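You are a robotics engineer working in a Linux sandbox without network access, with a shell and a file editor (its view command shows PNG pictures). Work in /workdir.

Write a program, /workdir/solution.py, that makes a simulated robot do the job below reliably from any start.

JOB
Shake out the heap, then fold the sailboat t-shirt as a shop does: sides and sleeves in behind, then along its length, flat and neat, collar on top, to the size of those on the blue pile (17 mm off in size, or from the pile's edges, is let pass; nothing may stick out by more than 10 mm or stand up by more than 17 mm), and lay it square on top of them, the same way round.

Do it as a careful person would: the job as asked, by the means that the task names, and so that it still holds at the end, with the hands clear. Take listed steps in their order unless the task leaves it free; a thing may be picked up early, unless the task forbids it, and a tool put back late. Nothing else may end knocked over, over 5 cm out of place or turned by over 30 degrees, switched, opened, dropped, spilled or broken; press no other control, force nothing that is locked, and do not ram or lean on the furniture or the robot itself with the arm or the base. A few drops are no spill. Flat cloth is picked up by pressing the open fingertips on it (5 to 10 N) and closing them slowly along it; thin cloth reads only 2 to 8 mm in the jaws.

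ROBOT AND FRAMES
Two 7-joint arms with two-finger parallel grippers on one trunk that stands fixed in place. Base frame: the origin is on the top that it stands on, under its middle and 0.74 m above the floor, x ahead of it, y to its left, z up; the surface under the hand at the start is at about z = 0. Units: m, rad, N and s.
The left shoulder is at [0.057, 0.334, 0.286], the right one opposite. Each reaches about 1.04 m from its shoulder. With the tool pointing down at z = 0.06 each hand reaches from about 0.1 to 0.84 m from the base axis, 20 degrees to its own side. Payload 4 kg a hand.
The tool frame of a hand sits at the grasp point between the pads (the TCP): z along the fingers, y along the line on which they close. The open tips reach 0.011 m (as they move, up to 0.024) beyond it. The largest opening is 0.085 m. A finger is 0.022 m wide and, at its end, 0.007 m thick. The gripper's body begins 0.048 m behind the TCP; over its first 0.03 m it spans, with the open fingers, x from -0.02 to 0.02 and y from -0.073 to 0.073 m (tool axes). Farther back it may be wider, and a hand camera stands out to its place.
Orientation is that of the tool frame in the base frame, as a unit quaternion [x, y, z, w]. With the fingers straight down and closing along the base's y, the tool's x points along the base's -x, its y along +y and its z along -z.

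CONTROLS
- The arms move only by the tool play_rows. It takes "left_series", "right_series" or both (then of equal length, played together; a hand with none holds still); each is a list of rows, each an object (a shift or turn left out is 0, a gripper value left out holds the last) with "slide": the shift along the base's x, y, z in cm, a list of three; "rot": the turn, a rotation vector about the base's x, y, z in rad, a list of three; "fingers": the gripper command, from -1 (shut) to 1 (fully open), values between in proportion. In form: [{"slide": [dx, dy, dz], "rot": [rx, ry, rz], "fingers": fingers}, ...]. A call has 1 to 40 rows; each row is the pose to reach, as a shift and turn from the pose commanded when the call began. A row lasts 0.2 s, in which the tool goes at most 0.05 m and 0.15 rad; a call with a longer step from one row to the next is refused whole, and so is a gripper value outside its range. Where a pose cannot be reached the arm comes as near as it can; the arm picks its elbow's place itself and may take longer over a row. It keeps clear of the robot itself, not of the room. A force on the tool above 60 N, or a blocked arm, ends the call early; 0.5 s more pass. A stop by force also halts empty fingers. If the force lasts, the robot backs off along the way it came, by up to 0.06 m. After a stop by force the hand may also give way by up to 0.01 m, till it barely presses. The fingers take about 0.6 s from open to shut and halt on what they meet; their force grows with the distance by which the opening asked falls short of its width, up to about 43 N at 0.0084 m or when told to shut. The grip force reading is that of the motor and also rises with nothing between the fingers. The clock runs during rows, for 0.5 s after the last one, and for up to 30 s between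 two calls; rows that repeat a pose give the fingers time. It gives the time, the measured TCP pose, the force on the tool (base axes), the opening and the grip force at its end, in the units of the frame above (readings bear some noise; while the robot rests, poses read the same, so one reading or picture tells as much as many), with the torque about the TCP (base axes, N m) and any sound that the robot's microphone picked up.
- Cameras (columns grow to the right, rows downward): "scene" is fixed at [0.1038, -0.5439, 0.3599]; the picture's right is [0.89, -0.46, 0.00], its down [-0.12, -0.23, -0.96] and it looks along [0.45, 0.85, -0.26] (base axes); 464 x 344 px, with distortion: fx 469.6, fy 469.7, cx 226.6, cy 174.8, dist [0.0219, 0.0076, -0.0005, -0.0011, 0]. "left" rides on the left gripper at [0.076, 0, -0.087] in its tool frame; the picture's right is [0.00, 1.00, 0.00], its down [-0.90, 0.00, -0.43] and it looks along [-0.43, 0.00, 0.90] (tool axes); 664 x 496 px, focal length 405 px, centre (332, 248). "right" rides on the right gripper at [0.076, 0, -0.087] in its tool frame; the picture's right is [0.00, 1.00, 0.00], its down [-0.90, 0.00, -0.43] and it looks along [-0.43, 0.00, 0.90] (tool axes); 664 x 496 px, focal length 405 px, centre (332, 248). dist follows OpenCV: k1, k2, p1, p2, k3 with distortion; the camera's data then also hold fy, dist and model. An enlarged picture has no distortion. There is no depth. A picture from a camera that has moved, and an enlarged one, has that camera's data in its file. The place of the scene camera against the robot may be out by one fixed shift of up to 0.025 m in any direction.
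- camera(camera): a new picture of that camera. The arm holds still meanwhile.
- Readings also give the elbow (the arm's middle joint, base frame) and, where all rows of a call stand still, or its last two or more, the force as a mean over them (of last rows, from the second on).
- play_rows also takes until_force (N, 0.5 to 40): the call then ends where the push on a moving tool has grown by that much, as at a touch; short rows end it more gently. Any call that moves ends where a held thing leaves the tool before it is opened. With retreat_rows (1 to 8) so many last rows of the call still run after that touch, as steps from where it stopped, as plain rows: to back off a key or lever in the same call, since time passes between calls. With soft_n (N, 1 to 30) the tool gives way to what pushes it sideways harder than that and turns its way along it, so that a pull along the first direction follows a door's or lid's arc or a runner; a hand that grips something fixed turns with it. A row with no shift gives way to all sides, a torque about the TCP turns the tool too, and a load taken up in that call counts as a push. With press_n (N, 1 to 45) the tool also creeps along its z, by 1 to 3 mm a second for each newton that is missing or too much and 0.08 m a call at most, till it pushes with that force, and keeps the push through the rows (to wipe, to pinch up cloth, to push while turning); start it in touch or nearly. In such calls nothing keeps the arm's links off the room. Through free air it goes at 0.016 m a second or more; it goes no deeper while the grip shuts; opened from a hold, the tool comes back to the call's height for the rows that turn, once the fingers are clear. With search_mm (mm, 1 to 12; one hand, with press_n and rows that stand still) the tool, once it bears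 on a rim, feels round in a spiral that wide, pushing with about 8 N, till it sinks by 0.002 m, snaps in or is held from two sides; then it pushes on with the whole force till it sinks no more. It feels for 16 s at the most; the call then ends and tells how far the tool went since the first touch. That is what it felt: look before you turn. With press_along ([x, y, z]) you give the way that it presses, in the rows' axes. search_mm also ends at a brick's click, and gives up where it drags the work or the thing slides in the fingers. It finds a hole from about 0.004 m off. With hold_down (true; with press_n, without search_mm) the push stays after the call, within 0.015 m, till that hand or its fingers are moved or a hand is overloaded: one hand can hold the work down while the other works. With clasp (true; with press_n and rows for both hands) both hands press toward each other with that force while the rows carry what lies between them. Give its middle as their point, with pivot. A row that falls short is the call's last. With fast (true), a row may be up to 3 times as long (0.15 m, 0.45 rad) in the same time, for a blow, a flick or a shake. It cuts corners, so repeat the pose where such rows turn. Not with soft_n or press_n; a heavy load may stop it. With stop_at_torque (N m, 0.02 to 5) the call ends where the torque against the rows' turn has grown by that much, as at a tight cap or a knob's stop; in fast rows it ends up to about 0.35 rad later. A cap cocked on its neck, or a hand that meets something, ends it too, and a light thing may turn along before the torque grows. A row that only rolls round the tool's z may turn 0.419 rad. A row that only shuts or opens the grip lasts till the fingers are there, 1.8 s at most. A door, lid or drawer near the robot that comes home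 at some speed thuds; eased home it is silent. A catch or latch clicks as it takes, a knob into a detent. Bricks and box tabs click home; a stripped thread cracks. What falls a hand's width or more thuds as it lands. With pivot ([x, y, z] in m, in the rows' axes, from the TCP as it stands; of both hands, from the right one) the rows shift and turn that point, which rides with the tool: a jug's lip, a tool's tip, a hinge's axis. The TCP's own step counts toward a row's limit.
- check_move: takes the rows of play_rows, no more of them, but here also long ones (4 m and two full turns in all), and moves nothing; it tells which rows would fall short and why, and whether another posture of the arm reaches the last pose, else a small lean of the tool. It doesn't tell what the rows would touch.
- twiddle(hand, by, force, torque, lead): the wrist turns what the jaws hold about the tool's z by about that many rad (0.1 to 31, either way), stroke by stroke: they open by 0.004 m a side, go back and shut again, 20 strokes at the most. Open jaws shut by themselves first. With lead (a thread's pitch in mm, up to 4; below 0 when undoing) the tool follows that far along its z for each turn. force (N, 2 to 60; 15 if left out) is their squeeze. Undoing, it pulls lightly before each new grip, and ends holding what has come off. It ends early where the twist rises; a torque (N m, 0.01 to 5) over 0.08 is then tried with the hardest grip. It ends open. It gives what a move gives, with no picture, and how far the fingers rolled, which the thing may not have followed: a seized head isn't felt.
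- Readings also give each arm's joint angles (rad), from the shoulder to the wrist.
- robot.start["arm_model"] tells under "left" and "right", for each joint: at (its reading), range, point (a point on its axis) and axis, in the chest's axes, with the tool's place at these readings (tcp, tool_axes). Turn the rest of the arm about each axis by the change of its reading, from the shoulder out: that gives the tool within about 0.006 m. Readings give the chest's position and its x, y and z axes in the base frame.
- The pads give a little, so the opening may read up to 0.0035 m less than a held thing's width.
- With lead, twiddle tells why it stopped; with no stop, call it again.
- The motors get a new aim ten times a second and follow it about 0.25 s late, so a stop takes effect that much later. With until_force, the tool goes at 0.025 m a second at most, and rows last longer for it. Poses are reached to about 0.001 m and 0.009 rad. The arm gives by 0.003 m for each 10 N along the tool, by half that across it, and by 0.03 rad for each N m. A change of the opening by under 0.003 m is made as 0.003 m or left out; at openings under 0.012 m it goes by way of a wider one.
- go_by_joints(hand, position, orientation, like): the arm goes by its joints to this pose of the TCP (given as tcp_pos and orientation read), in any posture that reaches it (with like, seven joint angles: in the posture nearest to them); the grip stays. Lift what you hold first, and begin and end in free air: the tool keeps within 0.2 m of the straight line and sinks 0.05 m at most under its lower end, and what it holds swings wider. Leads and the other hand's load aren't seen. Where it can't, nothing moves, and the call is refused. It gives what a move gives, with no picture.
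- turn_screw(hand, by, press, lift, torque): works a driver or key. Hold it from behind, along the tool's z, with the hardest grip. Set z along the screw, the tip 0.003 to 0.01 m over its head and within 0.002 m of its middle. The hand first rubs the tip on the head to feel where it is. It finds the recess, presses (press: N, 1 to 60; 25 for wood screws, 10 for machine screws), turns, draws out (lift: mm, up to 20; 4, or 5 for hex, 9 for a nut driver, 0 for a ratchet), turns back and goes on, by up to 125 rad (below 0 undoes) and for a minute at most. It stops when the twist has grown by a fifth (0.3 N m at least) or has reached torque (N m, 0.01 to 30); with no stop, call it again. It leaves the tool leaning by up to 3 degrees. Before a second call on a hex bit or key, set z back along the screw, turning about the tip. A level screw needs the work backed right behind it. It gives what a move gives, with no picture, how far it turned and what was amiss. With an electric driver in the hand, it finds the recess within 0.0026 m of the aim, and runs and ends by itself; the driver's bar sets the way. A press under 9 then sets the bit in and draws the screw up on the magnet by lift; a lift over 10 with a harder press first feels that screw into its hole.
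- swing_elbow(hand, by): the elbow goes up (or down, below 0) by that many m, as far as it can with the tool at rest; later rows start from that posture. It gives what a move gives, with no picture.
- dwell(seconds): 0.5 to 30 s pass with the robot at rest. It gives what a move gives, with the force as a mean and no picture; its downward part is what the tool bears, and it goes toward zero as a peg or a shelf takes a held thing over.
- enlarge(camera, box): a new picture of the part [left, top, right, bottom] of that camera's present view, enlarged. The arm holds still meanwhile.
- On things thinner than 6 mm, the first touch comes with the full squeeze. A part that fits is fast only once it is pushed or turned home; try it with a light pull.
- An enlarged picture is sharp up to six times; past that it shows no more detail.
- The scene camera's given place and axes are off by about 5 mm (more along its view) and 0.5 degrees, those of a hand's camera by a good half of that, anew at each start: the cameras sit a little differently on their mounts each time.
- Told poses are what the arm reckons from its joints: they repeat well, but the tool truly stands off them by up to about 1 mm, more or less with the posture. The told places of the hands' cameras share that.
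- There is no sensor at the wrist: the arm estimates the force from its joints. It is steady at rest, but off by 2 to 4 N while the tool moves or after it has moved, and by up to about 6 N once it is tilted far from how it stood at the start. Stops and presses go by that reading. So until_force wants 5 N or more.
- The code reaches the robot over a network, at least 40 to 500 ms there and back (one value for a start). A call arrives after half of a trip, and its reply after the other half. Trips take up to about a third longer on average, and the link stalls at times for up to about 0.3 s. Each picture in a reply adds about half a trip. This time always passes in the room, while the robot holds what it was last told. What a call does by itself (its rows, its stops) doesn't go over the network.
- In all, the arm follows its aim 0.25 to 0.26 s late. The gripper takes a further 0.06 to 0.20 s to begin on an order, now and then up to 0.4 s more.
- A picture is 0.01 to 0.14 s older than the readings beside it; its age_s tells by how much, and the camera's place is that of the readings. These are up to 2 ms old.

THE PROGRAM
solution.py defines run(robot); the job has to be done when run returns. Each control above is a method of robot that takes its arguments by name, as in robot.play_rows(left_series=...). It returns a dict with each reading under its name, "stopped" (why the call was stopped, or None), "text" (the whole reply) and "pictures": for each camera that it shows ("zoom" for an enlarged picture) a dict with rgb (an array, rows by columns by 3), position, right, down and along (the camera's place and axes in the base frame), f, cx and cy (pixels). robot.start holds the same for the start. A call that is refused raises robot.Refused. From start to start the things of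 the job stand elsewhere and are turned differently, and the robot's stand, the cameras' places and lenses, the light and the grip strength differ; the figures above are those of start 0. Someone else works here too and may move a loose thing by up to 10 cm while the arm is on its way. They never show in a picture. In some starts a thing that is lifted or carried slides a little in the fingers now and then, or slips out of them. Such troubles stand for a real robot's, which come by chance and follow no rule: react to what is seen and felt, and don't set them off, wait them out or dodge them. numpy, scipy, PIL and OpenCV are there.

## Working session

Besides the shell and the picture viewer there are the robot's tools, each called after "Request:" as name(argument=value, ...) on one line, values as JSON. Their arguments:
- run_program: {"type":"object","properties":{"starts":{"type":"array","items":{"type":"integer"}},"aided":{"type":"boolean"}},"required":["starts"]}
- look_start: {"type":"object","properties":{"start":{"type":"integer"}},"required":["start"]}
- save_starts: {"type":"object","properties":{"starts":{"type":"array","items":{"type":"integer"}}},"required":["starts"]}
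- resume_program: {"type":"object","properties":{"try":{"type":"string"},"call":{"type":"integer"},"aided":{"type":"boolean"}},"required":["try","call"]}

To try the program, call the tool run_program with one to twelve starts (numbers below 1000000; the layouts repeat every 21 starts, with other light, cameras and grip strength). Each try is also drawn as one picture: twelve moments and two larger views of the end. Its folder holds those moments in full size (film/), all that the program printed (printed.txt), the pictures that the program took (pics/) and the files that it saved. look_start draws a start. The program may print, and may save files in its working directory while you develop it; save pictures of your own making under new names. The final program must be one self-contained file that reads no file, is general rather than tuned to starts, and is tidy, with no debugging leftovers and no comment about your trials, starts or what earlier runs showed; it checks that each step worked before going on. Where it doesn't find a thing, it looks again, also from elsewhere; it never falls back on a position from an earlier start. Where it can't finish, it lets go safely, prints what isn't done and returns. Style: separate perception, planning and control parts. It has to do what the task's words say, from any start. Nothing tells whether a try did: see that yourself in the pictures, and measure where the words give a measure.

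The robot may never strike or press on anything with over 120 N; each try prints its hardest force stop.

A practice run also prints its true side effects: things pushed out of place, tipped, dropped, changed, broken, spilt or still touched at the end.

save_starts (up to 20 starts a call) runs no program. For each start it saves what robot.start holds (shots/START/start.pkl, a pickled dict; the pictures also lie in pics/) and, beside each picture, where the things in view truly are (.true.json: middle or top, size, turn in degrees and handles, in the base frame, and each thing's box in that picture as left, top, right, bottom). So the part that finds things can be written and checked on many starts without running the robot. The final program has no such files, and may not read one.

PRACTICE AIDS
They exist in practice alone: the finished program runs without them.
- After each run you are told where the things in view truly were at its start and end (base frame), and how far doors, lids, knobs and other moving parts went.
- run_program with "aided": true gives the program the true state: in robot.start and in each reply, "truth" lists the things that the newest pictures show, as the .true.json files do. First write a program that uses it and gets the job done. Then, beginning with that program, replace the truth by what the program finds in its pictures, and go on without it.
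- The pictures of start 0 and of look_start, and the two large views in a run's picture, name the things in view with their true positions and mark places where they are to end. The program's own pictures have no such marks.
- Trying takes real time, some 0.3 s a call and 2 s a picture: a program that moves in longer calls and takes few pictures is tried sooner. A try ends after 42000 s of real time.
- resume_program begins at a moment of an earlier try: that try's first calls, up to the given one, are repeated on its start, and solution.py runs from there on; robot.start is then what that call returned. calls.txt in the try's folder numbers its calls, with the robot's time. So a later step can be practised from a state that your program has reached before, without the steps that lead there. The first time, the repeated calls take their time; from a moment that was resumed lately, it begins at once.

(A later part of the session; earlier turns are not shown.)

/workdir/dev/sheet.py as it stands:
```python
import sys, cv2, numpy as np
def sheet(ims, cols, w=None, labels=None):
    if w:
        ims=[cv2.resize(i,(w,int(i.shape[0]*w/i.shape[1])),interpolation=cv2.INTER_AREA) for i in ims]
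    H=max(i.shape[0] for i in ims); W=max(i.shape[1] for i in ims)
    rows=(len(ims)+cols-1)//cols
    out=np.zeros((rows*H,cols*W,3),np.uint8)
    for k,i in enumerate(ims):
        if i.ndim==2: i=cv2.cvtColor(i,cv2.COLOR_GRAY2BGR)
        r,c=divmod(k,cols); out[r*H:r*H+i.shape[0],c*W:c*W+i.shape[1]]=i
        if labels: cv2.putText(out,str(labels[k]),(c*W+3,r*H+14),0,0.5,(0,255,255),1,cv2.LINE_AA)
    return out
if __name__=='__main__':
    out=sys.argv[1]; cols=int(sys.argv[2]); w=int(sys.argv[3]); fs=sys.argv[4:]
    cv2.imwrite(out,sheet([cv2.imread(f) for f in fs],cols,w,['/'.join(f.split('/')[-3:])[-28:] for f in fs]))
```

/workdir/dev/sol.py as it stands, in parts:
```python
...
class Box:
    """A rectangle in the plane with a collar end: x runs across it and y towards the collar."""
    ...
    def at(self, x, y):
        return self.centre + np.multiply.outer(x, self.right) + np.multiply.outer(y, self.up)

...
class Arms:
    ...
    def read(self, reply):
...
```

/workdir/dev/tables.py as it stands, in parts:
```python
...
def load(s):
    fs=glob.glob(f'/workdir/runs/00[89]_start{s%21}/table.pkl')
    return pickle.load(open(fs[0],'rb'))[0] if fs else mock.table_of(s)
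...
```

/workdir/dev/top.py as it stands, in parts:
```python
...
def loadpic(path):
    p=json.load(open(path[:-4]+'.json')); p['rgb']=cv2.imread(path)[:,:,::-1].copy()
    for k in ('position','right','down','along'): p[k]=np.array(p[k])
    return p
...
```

View /tmp/a.png

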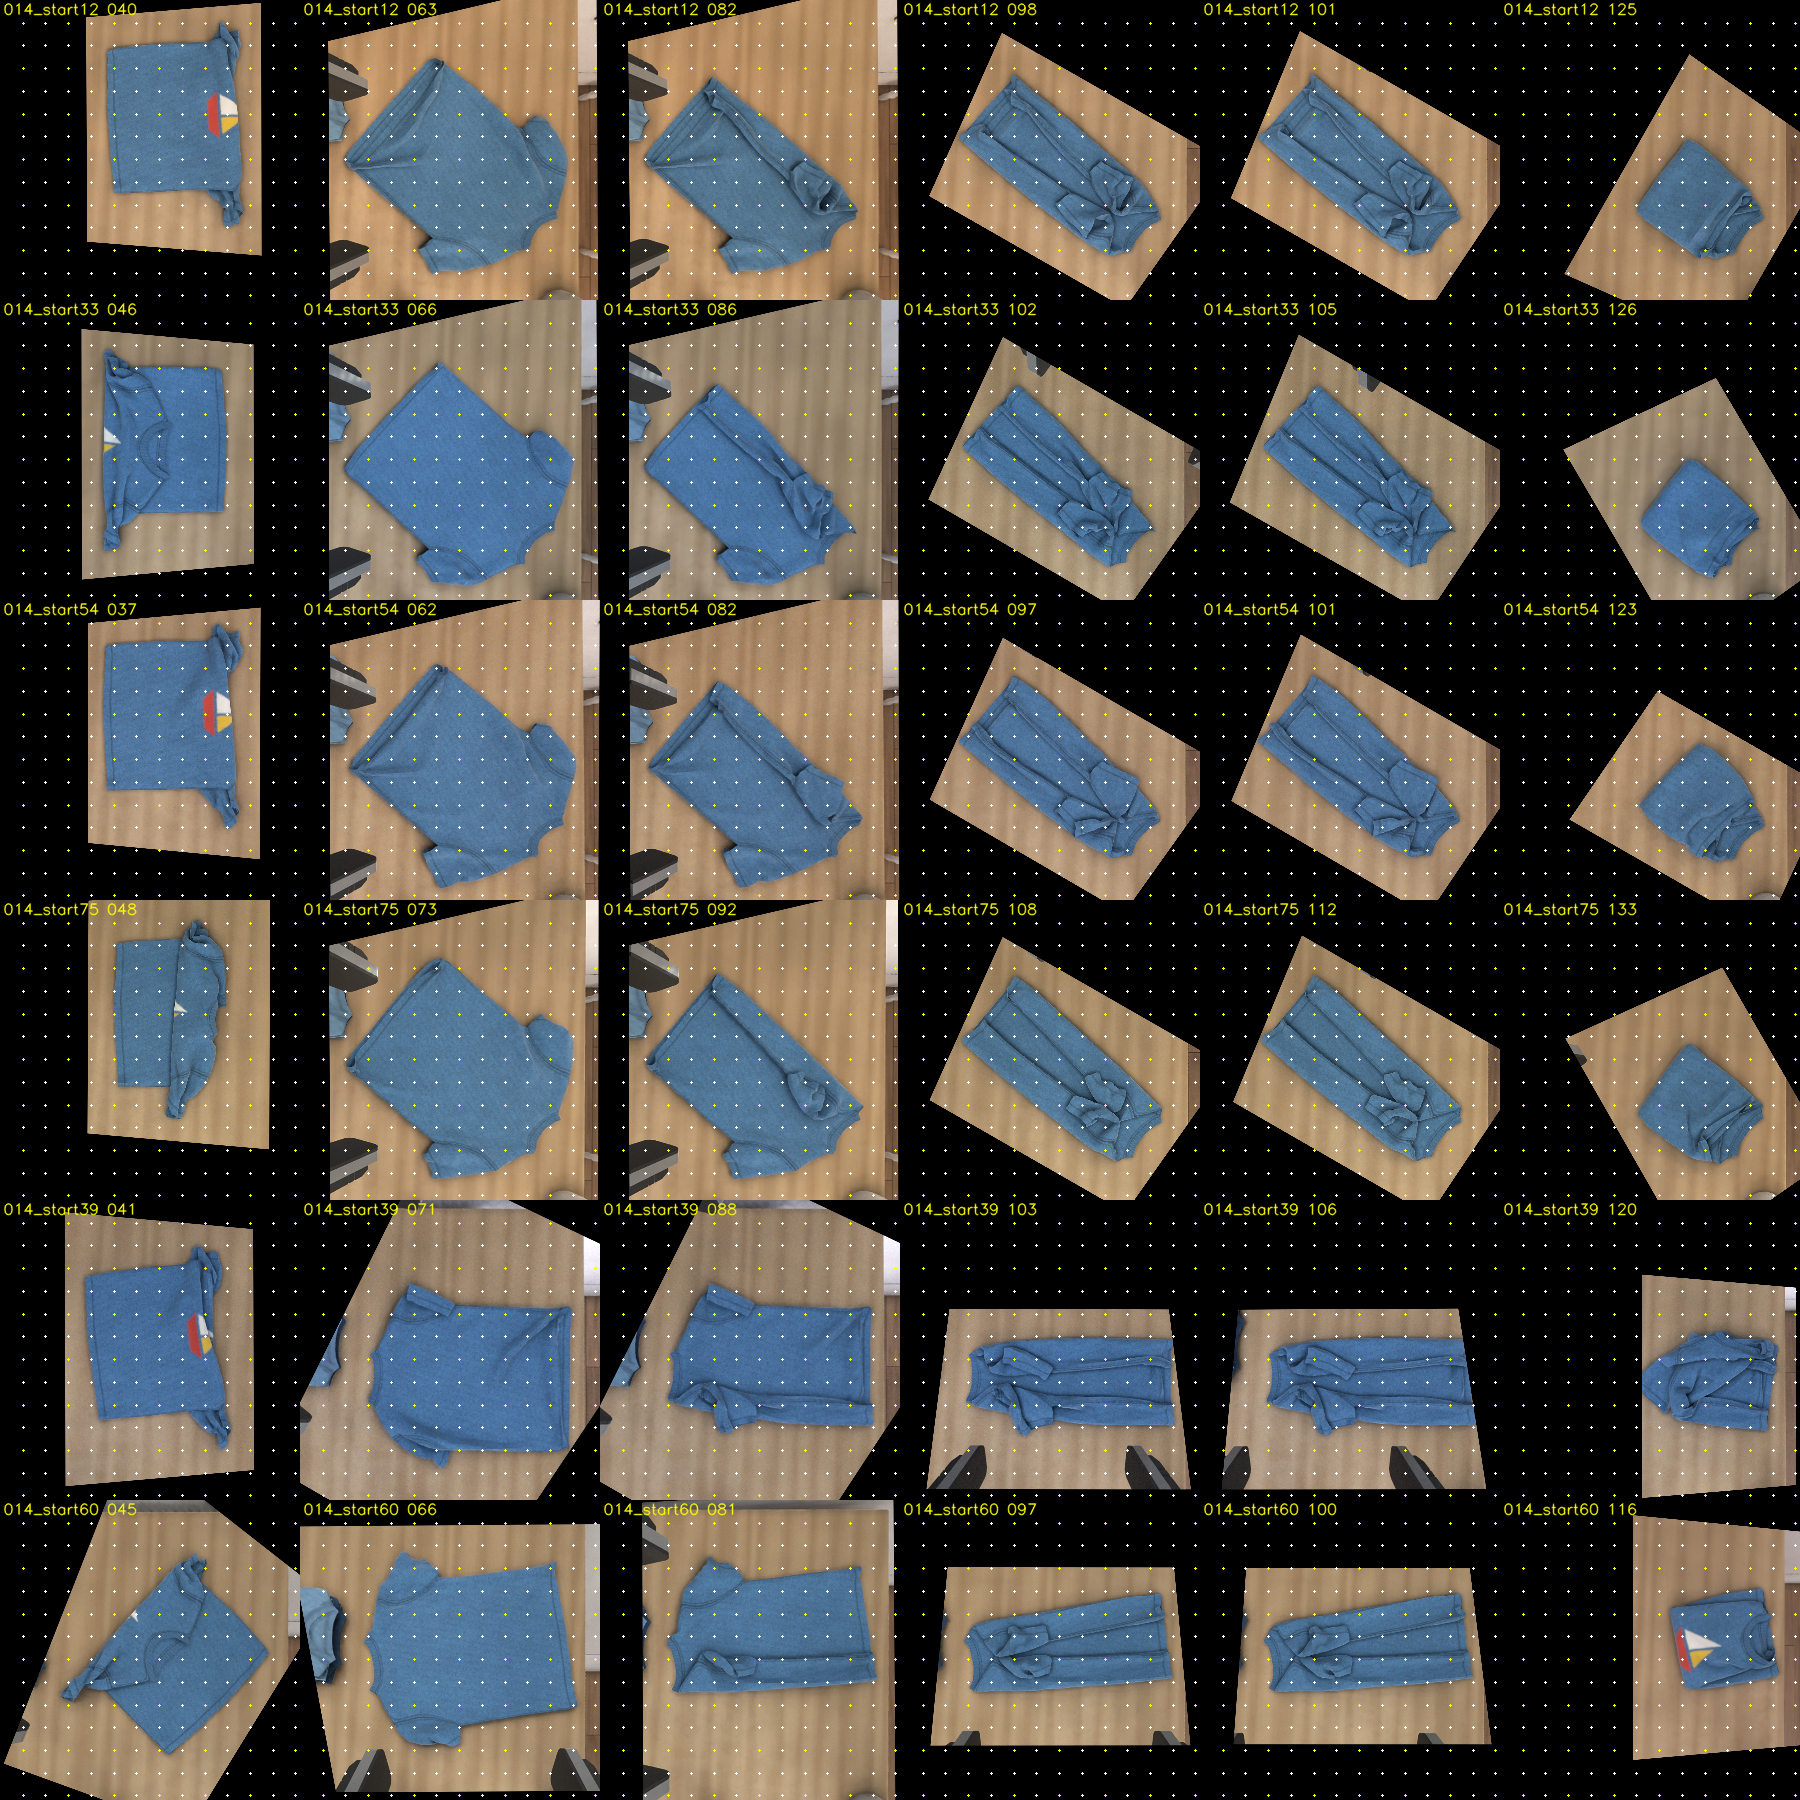

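```bash
cd /workdir/dev; python - <<'E'
import cv2,glob
from sheet import sheet
fs=[];lab=[]
for s in (12,54,33,75,38,3):
    z=sorted(glob.glob(f'../runs/014_start{s}/pics/*zoom.png')); sc=sorted(glob.glob(f'../runs/014_start{s}/pics/*scene.png'))
    for f in (z[7],z[9],sc[2]):
        fs.append(cv2.resize(cv2.imread(f),(560,418))); lab.append(f[8:19]+f[-14:])
cv2.imwrite('/tmp/a.png',sheet(fs[:9],3,None,lab[:9])); cv2.imwrite('/tmp/b.png',sheet(fs[9:],3,None,lab[9:]))
E
```

```text
(no output)
```

View /tmp/a.png

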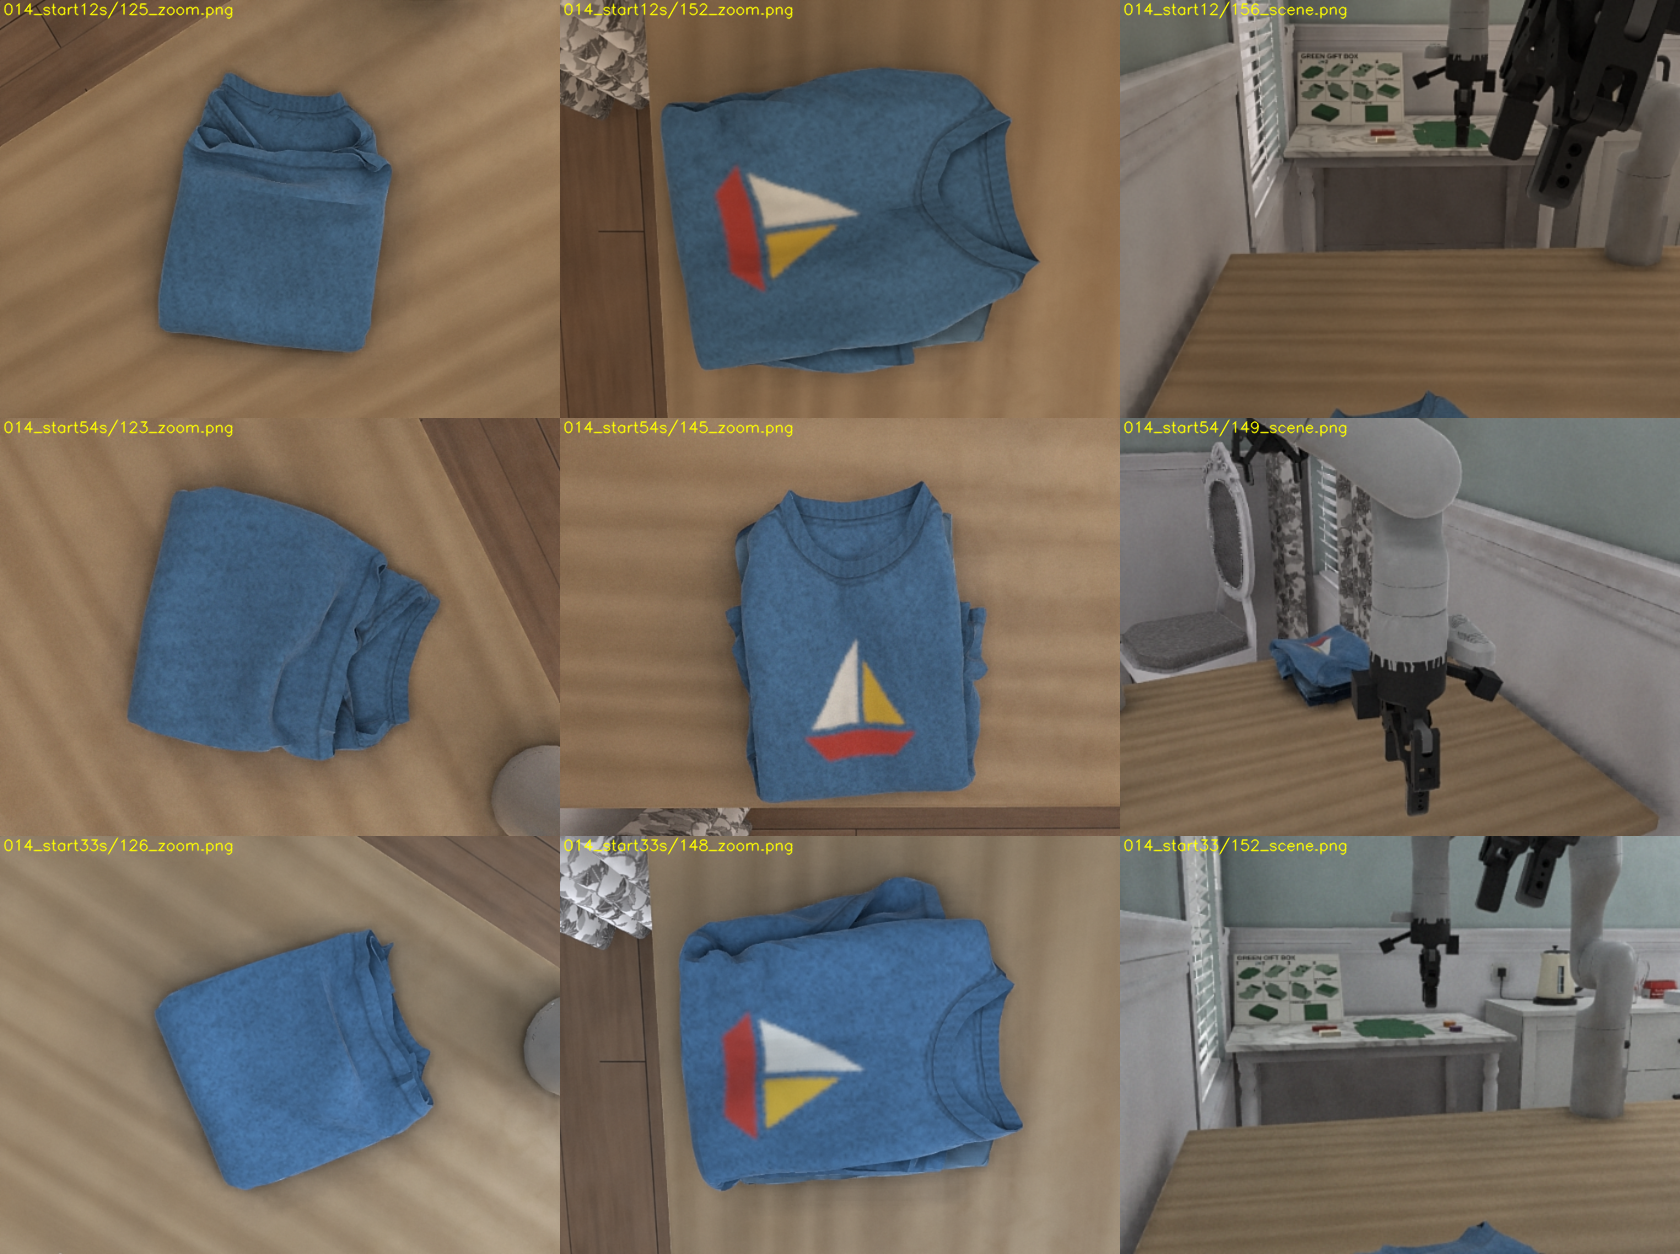

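```bash
cd /workdir/dev; python - <<'E'
import cv2,glob
from sheet import sheet
fs=[];lab=[]
for s,ks in ((12,(3,5)),(54,(3,5)),(33,(3,5)),(60,(7,9)),(18,(2,3)),(3,(3,9))):
    z=sorted(glob.glob(f'../runs/014_start{s}/pics/*zoom.png'))
    for k in ks:
        f=z[k]; fs.append(cv2.resize(cv2.imread(f),(498,372))); lab.append(f[8:19]+f[-14:])
cv2.imwrite('/tmp/a.png',sheet(fs,4,None,lab))
E
```

```text
(no output)
```

View /tmp/a.png

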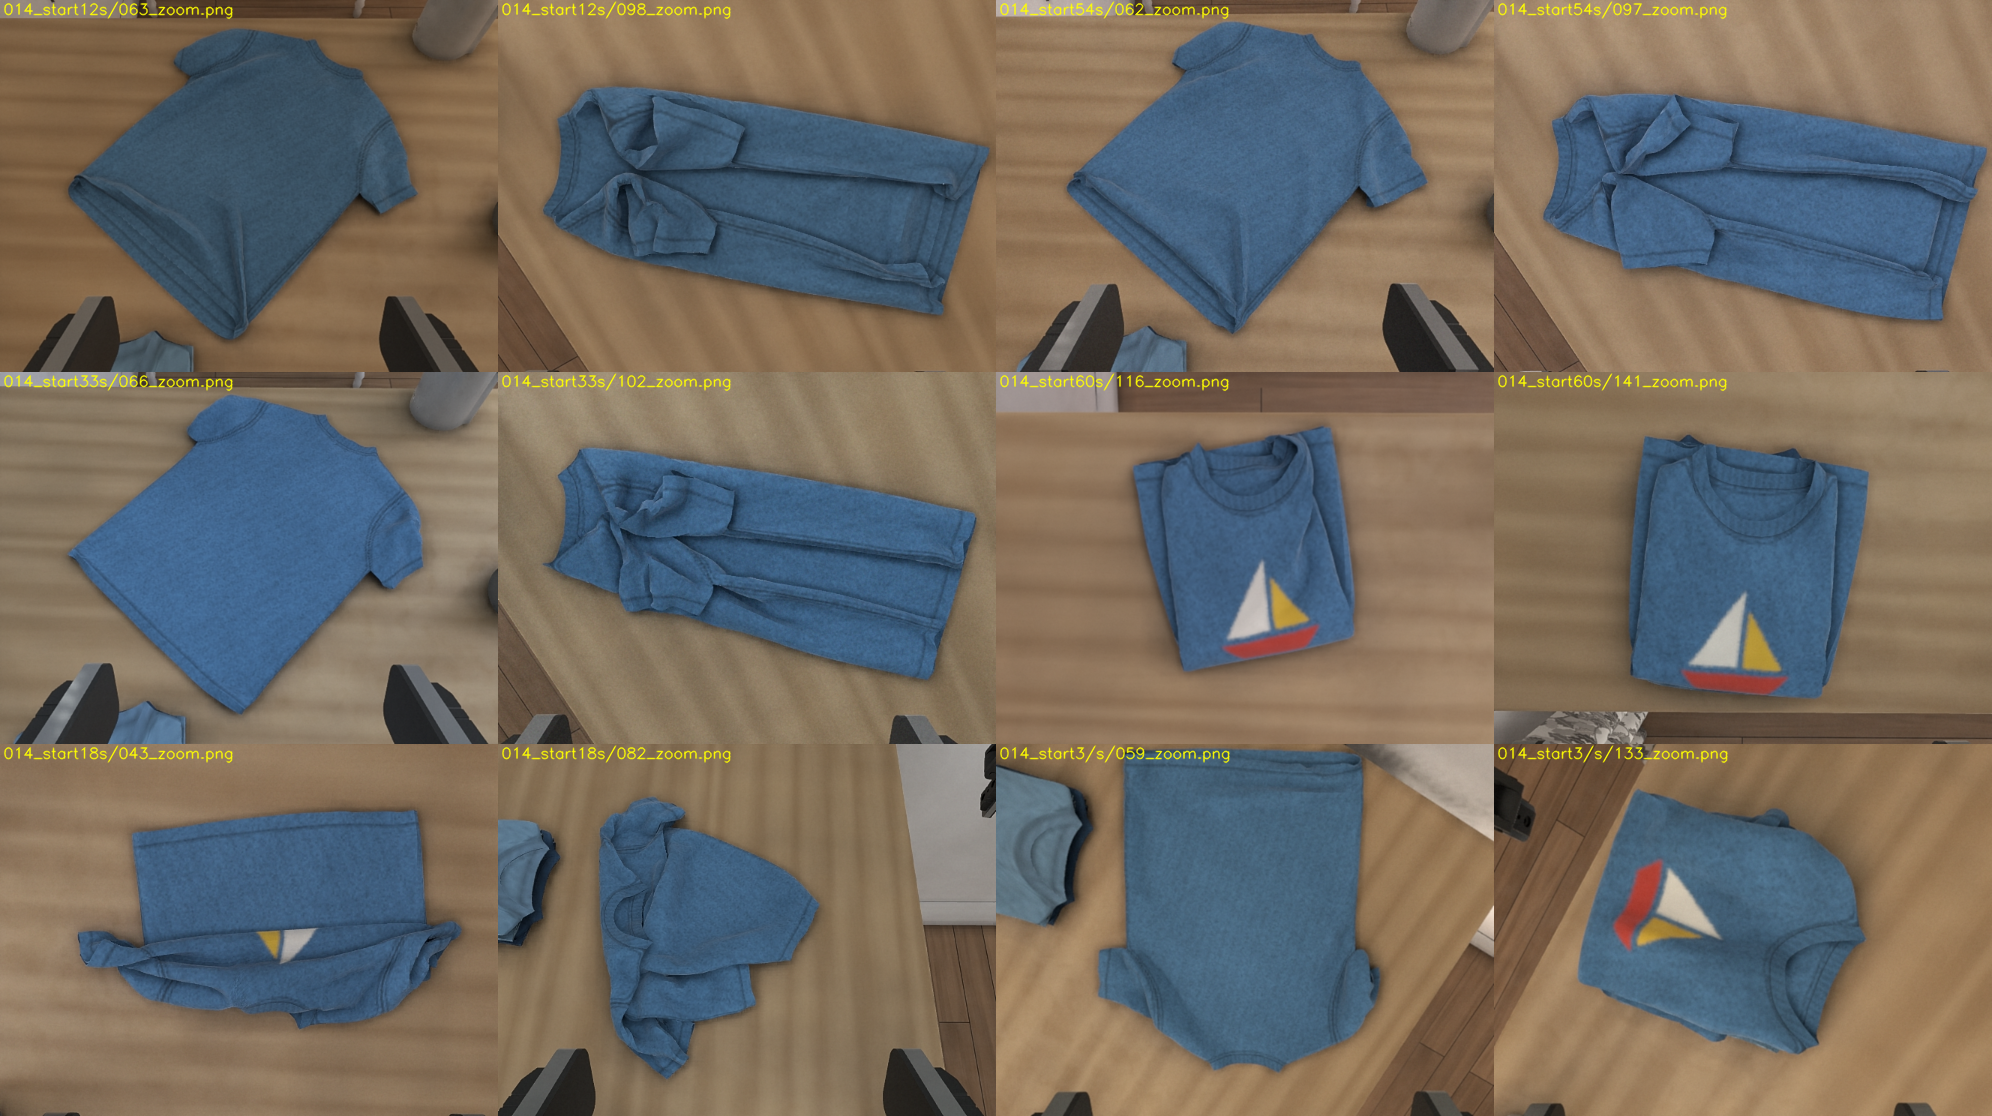

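```bash
cd /workdir/dev; cat top.py | head -30; cat sheet.py; ls ../runs/014_start60; cat ../runs/014_start60/pics/141_zoom.json; tail -5 ../runs/014_start60/printed.txt | cut -c1-600
```

```text
import numpy as np, cv2, pickle, json
def project(p, P):
    d=P-np.asarray(p['position'])
    z=d@np.asarray(p['along']); x=d@np.asarray(p['right'])/z; y=d@np.asarray(p['down'])/z
    if 'dist' in p and p['dist'] is not None:
        k1,k2,p1,p2,k3=p['dist']; r2=x*x+y*y; s=1+k1*r2+k2*r2**2+k3*r2**3
        x,y=x*s+2*p1*x*y+p2*(r2+2*x*x), y*s+p1*(r2+2*y*y)+2*p2*x*y
    u=p['f']*x+p['cx']; v=p.get('fy',p['f'])*y+p['cy']
    u=np.where(z>0.01,u,-1); 
    return u,v
def top(p, x0=-0.3,x1=1.0,y0=-0.8,y1=0.8,res=0.004,z=0):
    xs=np.arange(x1,x0,-res); ys=np.arange(y1,y0,-res)
    X,Y=np.meshgrid(xs,ys,indexing='ij')
    u,v=project(p,np.dstack([X,Y,np.full_like(X,z)]))
    im=cv2.remap(p['rgb'],u.astype('f4'),v.astype('f4'),cv2.INTER_LINEAR)
    h,w=p['rgb'].shape[:2]
    return im,(u>=0)&(u<w-1)&(v>=0)&(v<h-1),v
def loadpic(path):
    p=json.load(open(path[:-4]+'.json')); p['rgb']=cv2.imread(path)[:,:,::-1].copy()
    for k in ('position','right','down','along'): p[k]=np.array(p[k])
    return p
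if __name__=='__main__':
    from sheet import sheet
    ims=[];L=list(range(21))+[21,22,26]
    for s in L:
        d=pickle.load(open(f'shots/{s}/start.pkl','rb'))
        out=None
        for c in ['scene','left','right']:
            im,ok,v=top(d['pictures'][c],res=0.005)
            if out is None: out=np.zeros_like(im)
import sys, cv2, numpy as np
def sheet(ims, cols, w=None, labels=None):
    if w:
        ims=[cv2.resize(i,(w,int(i.shape[0]*w/i.shape[1])),interpolation=cv2.INTER_AREA) for i in ims]
    H=max(i.shape[0] for i in ims); W=max(i.shape[1] for i in ims)
    rows=(len(ims)+cols-1)//cols
    out=np.zeros((rows*H,cols*W,3),np.uint8)
    for k,i in enumerate(ims):
        if i.ndim==2: i=cv2.cvtColor(i,cv2.COLOR_GRAY2BGR)
        r,c=divmod(k,cols); out[r*H:r*H+i.shape[0],c*W:c*W+i.shape[1]]=i
        if labels: cv2.putText(out,str(labels[k]),(c*W+3,r*H+14),0,0.5,(0,255,255),1,cv2.LINE_AA)
    return out
if __name__=='__main__':
    out=sys.argv[1]; cols=int(sys.argv[2]); w=int(sys.argv[3]); fs=sys.argv[4:]
    cv2.imwrite(out,sheet([cv2.imread(f) for f in fs],cols,w,['/'.join(f.split('/')[-3:])[-28:] for f in fs]))
calls.txt
film
film.png
log.txt
pics
printed.txt
solution.py
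{"position": [0.4372, 0.2664, 0.5402], "right": [-1.0, -0.0045, 0.0014], "down": [-0.0041, 0.9833, 0.182], "along": [-0.0022, 0.182, -0.9833], "f": 716.5, "cx": 320.5, "cy": 396.7, "age_s": 0.097}
```

```bash
cd /workdir/dev; cat > stereo.py <<'E'
"""Plane-sweep height maps in a box frame (collar up)."""
import numpy as np,cv2,glob,re
from top import loadpic
from sol import Box
def warp(p,img,box,hx,hy,res,z):
    o=np.r_[box.at(-hx,hy),z]; M=np.column_stack([np.r_[box.right*res,0],np.r_[-box.up*res,0],o-p['position']])
    K=np.array([[p['f'],0,p['cx']],[0,p['f'],p['cy']],[0,0,1]]); A=np.array([p['right'],p['down'],p['along']])
    return cv2.warpPerspective(img,K@A@M,(int(2*hx/res),int(2*hy/res)),flags=cv2.INTER_LINEAR|cv2.WARP_INVERSE_MAP)
def heights(p,q,box,hx,hy,res=0.001,zs=np.arange(-0.008,0.105,0.001),win=3.0):
    g=[]
    for k in(p,q):
        a=np.log(k['rgb'].astype('f4').mean(2)+5); a=cv2.GaussianBlur(a,(0,0),0.8)-cv2.GaussianBlur(a,(0,0),5); g.append(a/np.sqrt(cv2.GaussianBlur(a*a,(0,0),5)+2e-5))
    B=lambda a:cv2.GaussianBlur(a,(0,0),win); S=[]
    for z in zs:
        a,b=(warp(k,i,box,hx,hy,res,z) for k,i in zip((p,q),g)); S.append(B(a*b)/np.sqrt(B(a*a)*B(b*b)+1e-4))
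    S=np.array(S); k=S.argmax(0); top=S.max(0)
    # highest good peak wins (things above hide what is below)
    h=zs[k].astype('f4'); h=cv2.medianBlur(h,5)
    col=np.zeros(h.shape+(3,),'u1')
    for n,z in enumerate(zs):
        m=np.abs(h-z)<5e-4
        if m.any(): col[m]=warp(p,p['rgb'],box,hx,hy,res,z)[m]
    return h,top,col
def show(h,top,col,lo,hi,marks=None):
    c=cv2.applyColorMap((np.clip((h-lo)/(hi-lo),0,1)*255).astype('u1'),cv2.COLORMAP_TURBO); c[top<0.45]=0
    col=col[:,:,::-1].copy()
    for im in(c,col):
        for m in marks or []: cv2.rectangle(im,m[:2],m[2:],(255,255,255),1)
    return np.vstack([col,c])
def zooms(run): return sorted(glob.glob(f'../runs/{run}/pics/*zoom.png'))
def truepile(s):
    import json
    for f in glob.glob(f'../shots/{s%21}/pics/*.true.json')+glob.glob(f'shots/{s%21}/pics/*.true.json'):
        d=json.load(open(f)); d=d if isinstance(d,list) else d.get('things',d)
        for t in d:
            if 'folded' in t['name'] and t['centre'][2]>0.02: return Box(t['centre'][:2],np.radians(t['yaw']+90),0.189,0.229,0.042)
E
ls ../shots | head -3; python - <<'E'
from stereo import *
from sheet import sheet
ims=[];lab=[]
for s,k in ((12,9),(12,11),(54,9),(54,11),(33,9),(60,9),(60,11)):
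    z=zooms(f'014_start{s}'); b=truepile(s)
    h,t,c=heights(loadpic(z[k]),loadpic(z[k+1]),b,0.14,0.16)
    m=(t>0.6)&(h>0.045); print(s,k,np.percentile(h[m],[10,50,90,99.5]).round(3),'table',np.median(h[(t>0.6)&(h<0.01)]).round(4),m.mean().round(2))
    ims.append(show(h,t,c,0.035,0.085,[(140-94,160-114,140+94,160+114)])); lab.append(f'{s} {k}')
cv2.imwrite('/tmp/a.png',sheet(ims,7,None,lab))
E
```

```text
0
1
10
12 9 [0.049 0.06  0.069 0.102] table -0.003 0.5
12 11 [0.049 0.059 0.066 0.096] table -0.003 0.48
54 9 [0.049 0.061 0.08  0.104] table -0.003 0.52
54 11 [0.05  0.061 0.074 0.104] table -0.003 0.52
33 9 [0.051 0.062 0.068 0.104] table -0.004 0.46
60 9 [0.051 0.06  0.086 0.104] table -0.004 0.54
60 11 [0.051 0.059 0.083 0.104] table -0.003 0.53
```

View /tmp/a.png

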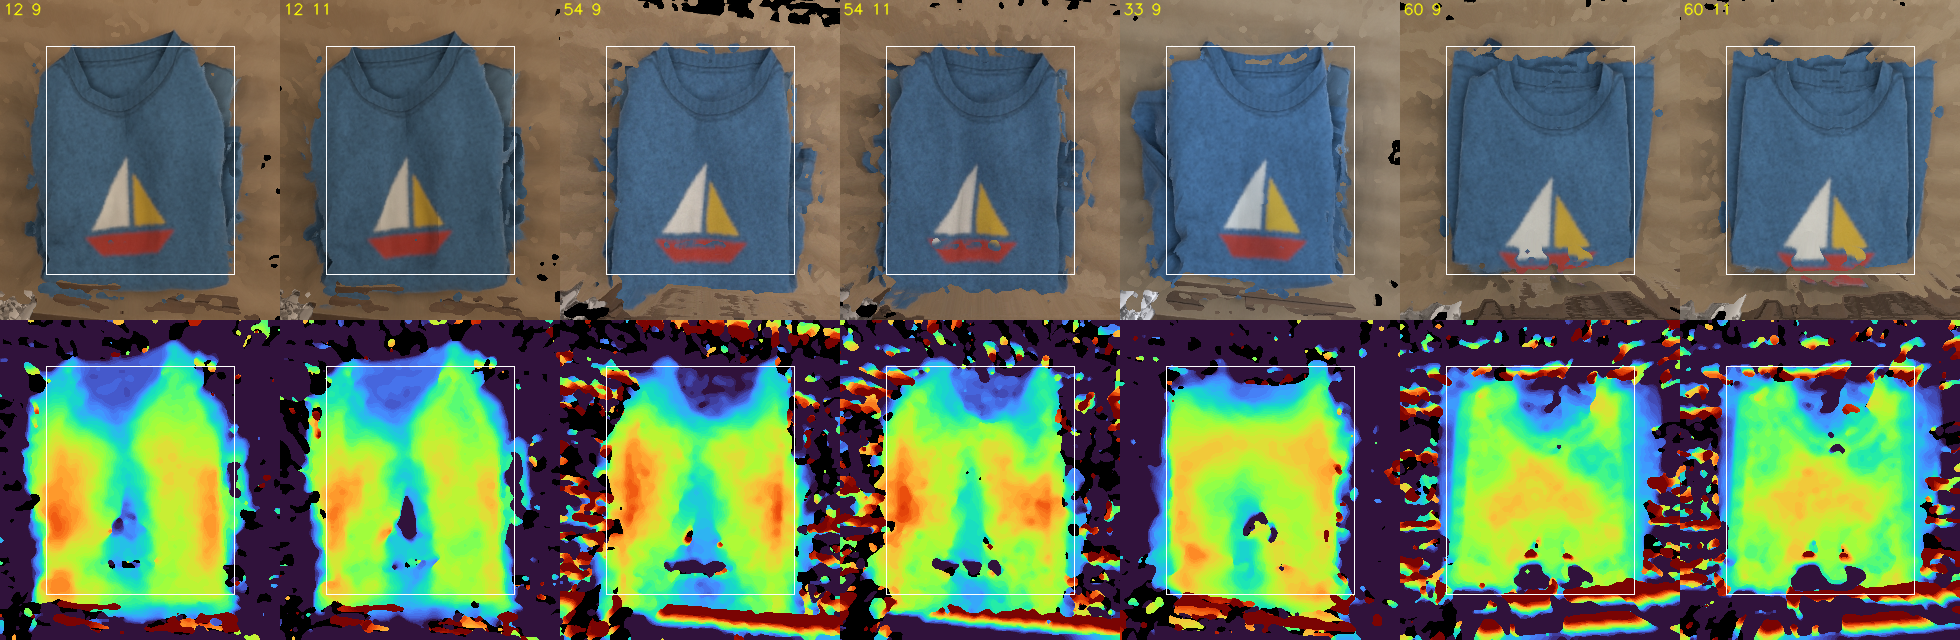

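```bash
cd /workdir/dev; cat > frame.py <<'E'
import re,numpy as np,cv2
from stereo import *
def nums(t): return [float(x) for x in re.findall(r'-?\d+\.?\d*(?:e-?\d+)?',t)]
def body_of(run):
    L=open(f'../runs/{run}/log.txt').read()
    s=nums(re.search(r'^SITE (.*)',L,re.M)[1]); b=nums(re.search(r'^BODY (.*)',L,re.M)[1])
    site=Box(s[:2],s[2],0,0); body=Box(site.at(b[0],b[1]),s[2]+b[2],b[3],b[4])
    grips=[nums(m) for m in re.findall(r'^SIDE -?1 \w+ (\[\[.*\n.*)',L,re.M)]
    return body,grips
def pic(f,box,hx,hy,res=0.0015,z=0.006):
    p=loadpic(f); im=warp(p,p['rgb'],box,hx,hy,res,z)[:,:,::-1].astype('f4'); im=np.clip(im*125/np.median(im[im.sum(2)>0]),0,255).astype('u1').copy()
    return im,lambda x,y:(int(round((x+hx)/res)),int(round((hy-y)/res)))
E
python - <<'E'
from frame import *
from sheet import sheet
ims=[];lab=[]
for s in (12,33,54,75,60,38,81,17):
    run=f'014_start{s}'; body,grips=body_of(run); z=zooms(run); print(s,[np.round(g[2:],3).tolist() for g in grips])
    for k,hx in((3,0.25),(5,0.13)):
        im,P=pic(z[k],body,hx,0.245,0.0015)
        for x in(-0.0915,0.0915): cv2.line(im,P(x,-0.24),P(x,0.24),(255,255,255),1)
        for g,sd in zip(grips,(-1,1)):
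            for x,y in(g[:2],g[2:]): cv2.circle(im,P(x if k==3 else 2*sd*0.0895-x,y-body.length/2),3,(0,0,255),-1)
        if k==3: a=im
        else: ims.append(np.hstack([a,im])); lab.append(s)
cv2.imwrite('/tmp/a.png',sheet(ims,4,None,lab))
E
```

```text
12 [[-0.165, 0.345], [0.158, 0.337]]
33 [[-0.174, 0.356], [0.161, 0.341]]
54 [[-0.169, 0.35], [0.165, 0.345]]
75 [[-0.186, 0.344], [0.174, 0.334]]
60 [[-0.174, 0.333], [0.171, 0.331]]
38 [[-0.159, 0.359], [0.154, 0.35]]
81 [[-0.152, 0.331], [0.167, 0.347]]
17 [[-0.149, 0.327], [0.168, 0.349]]
```

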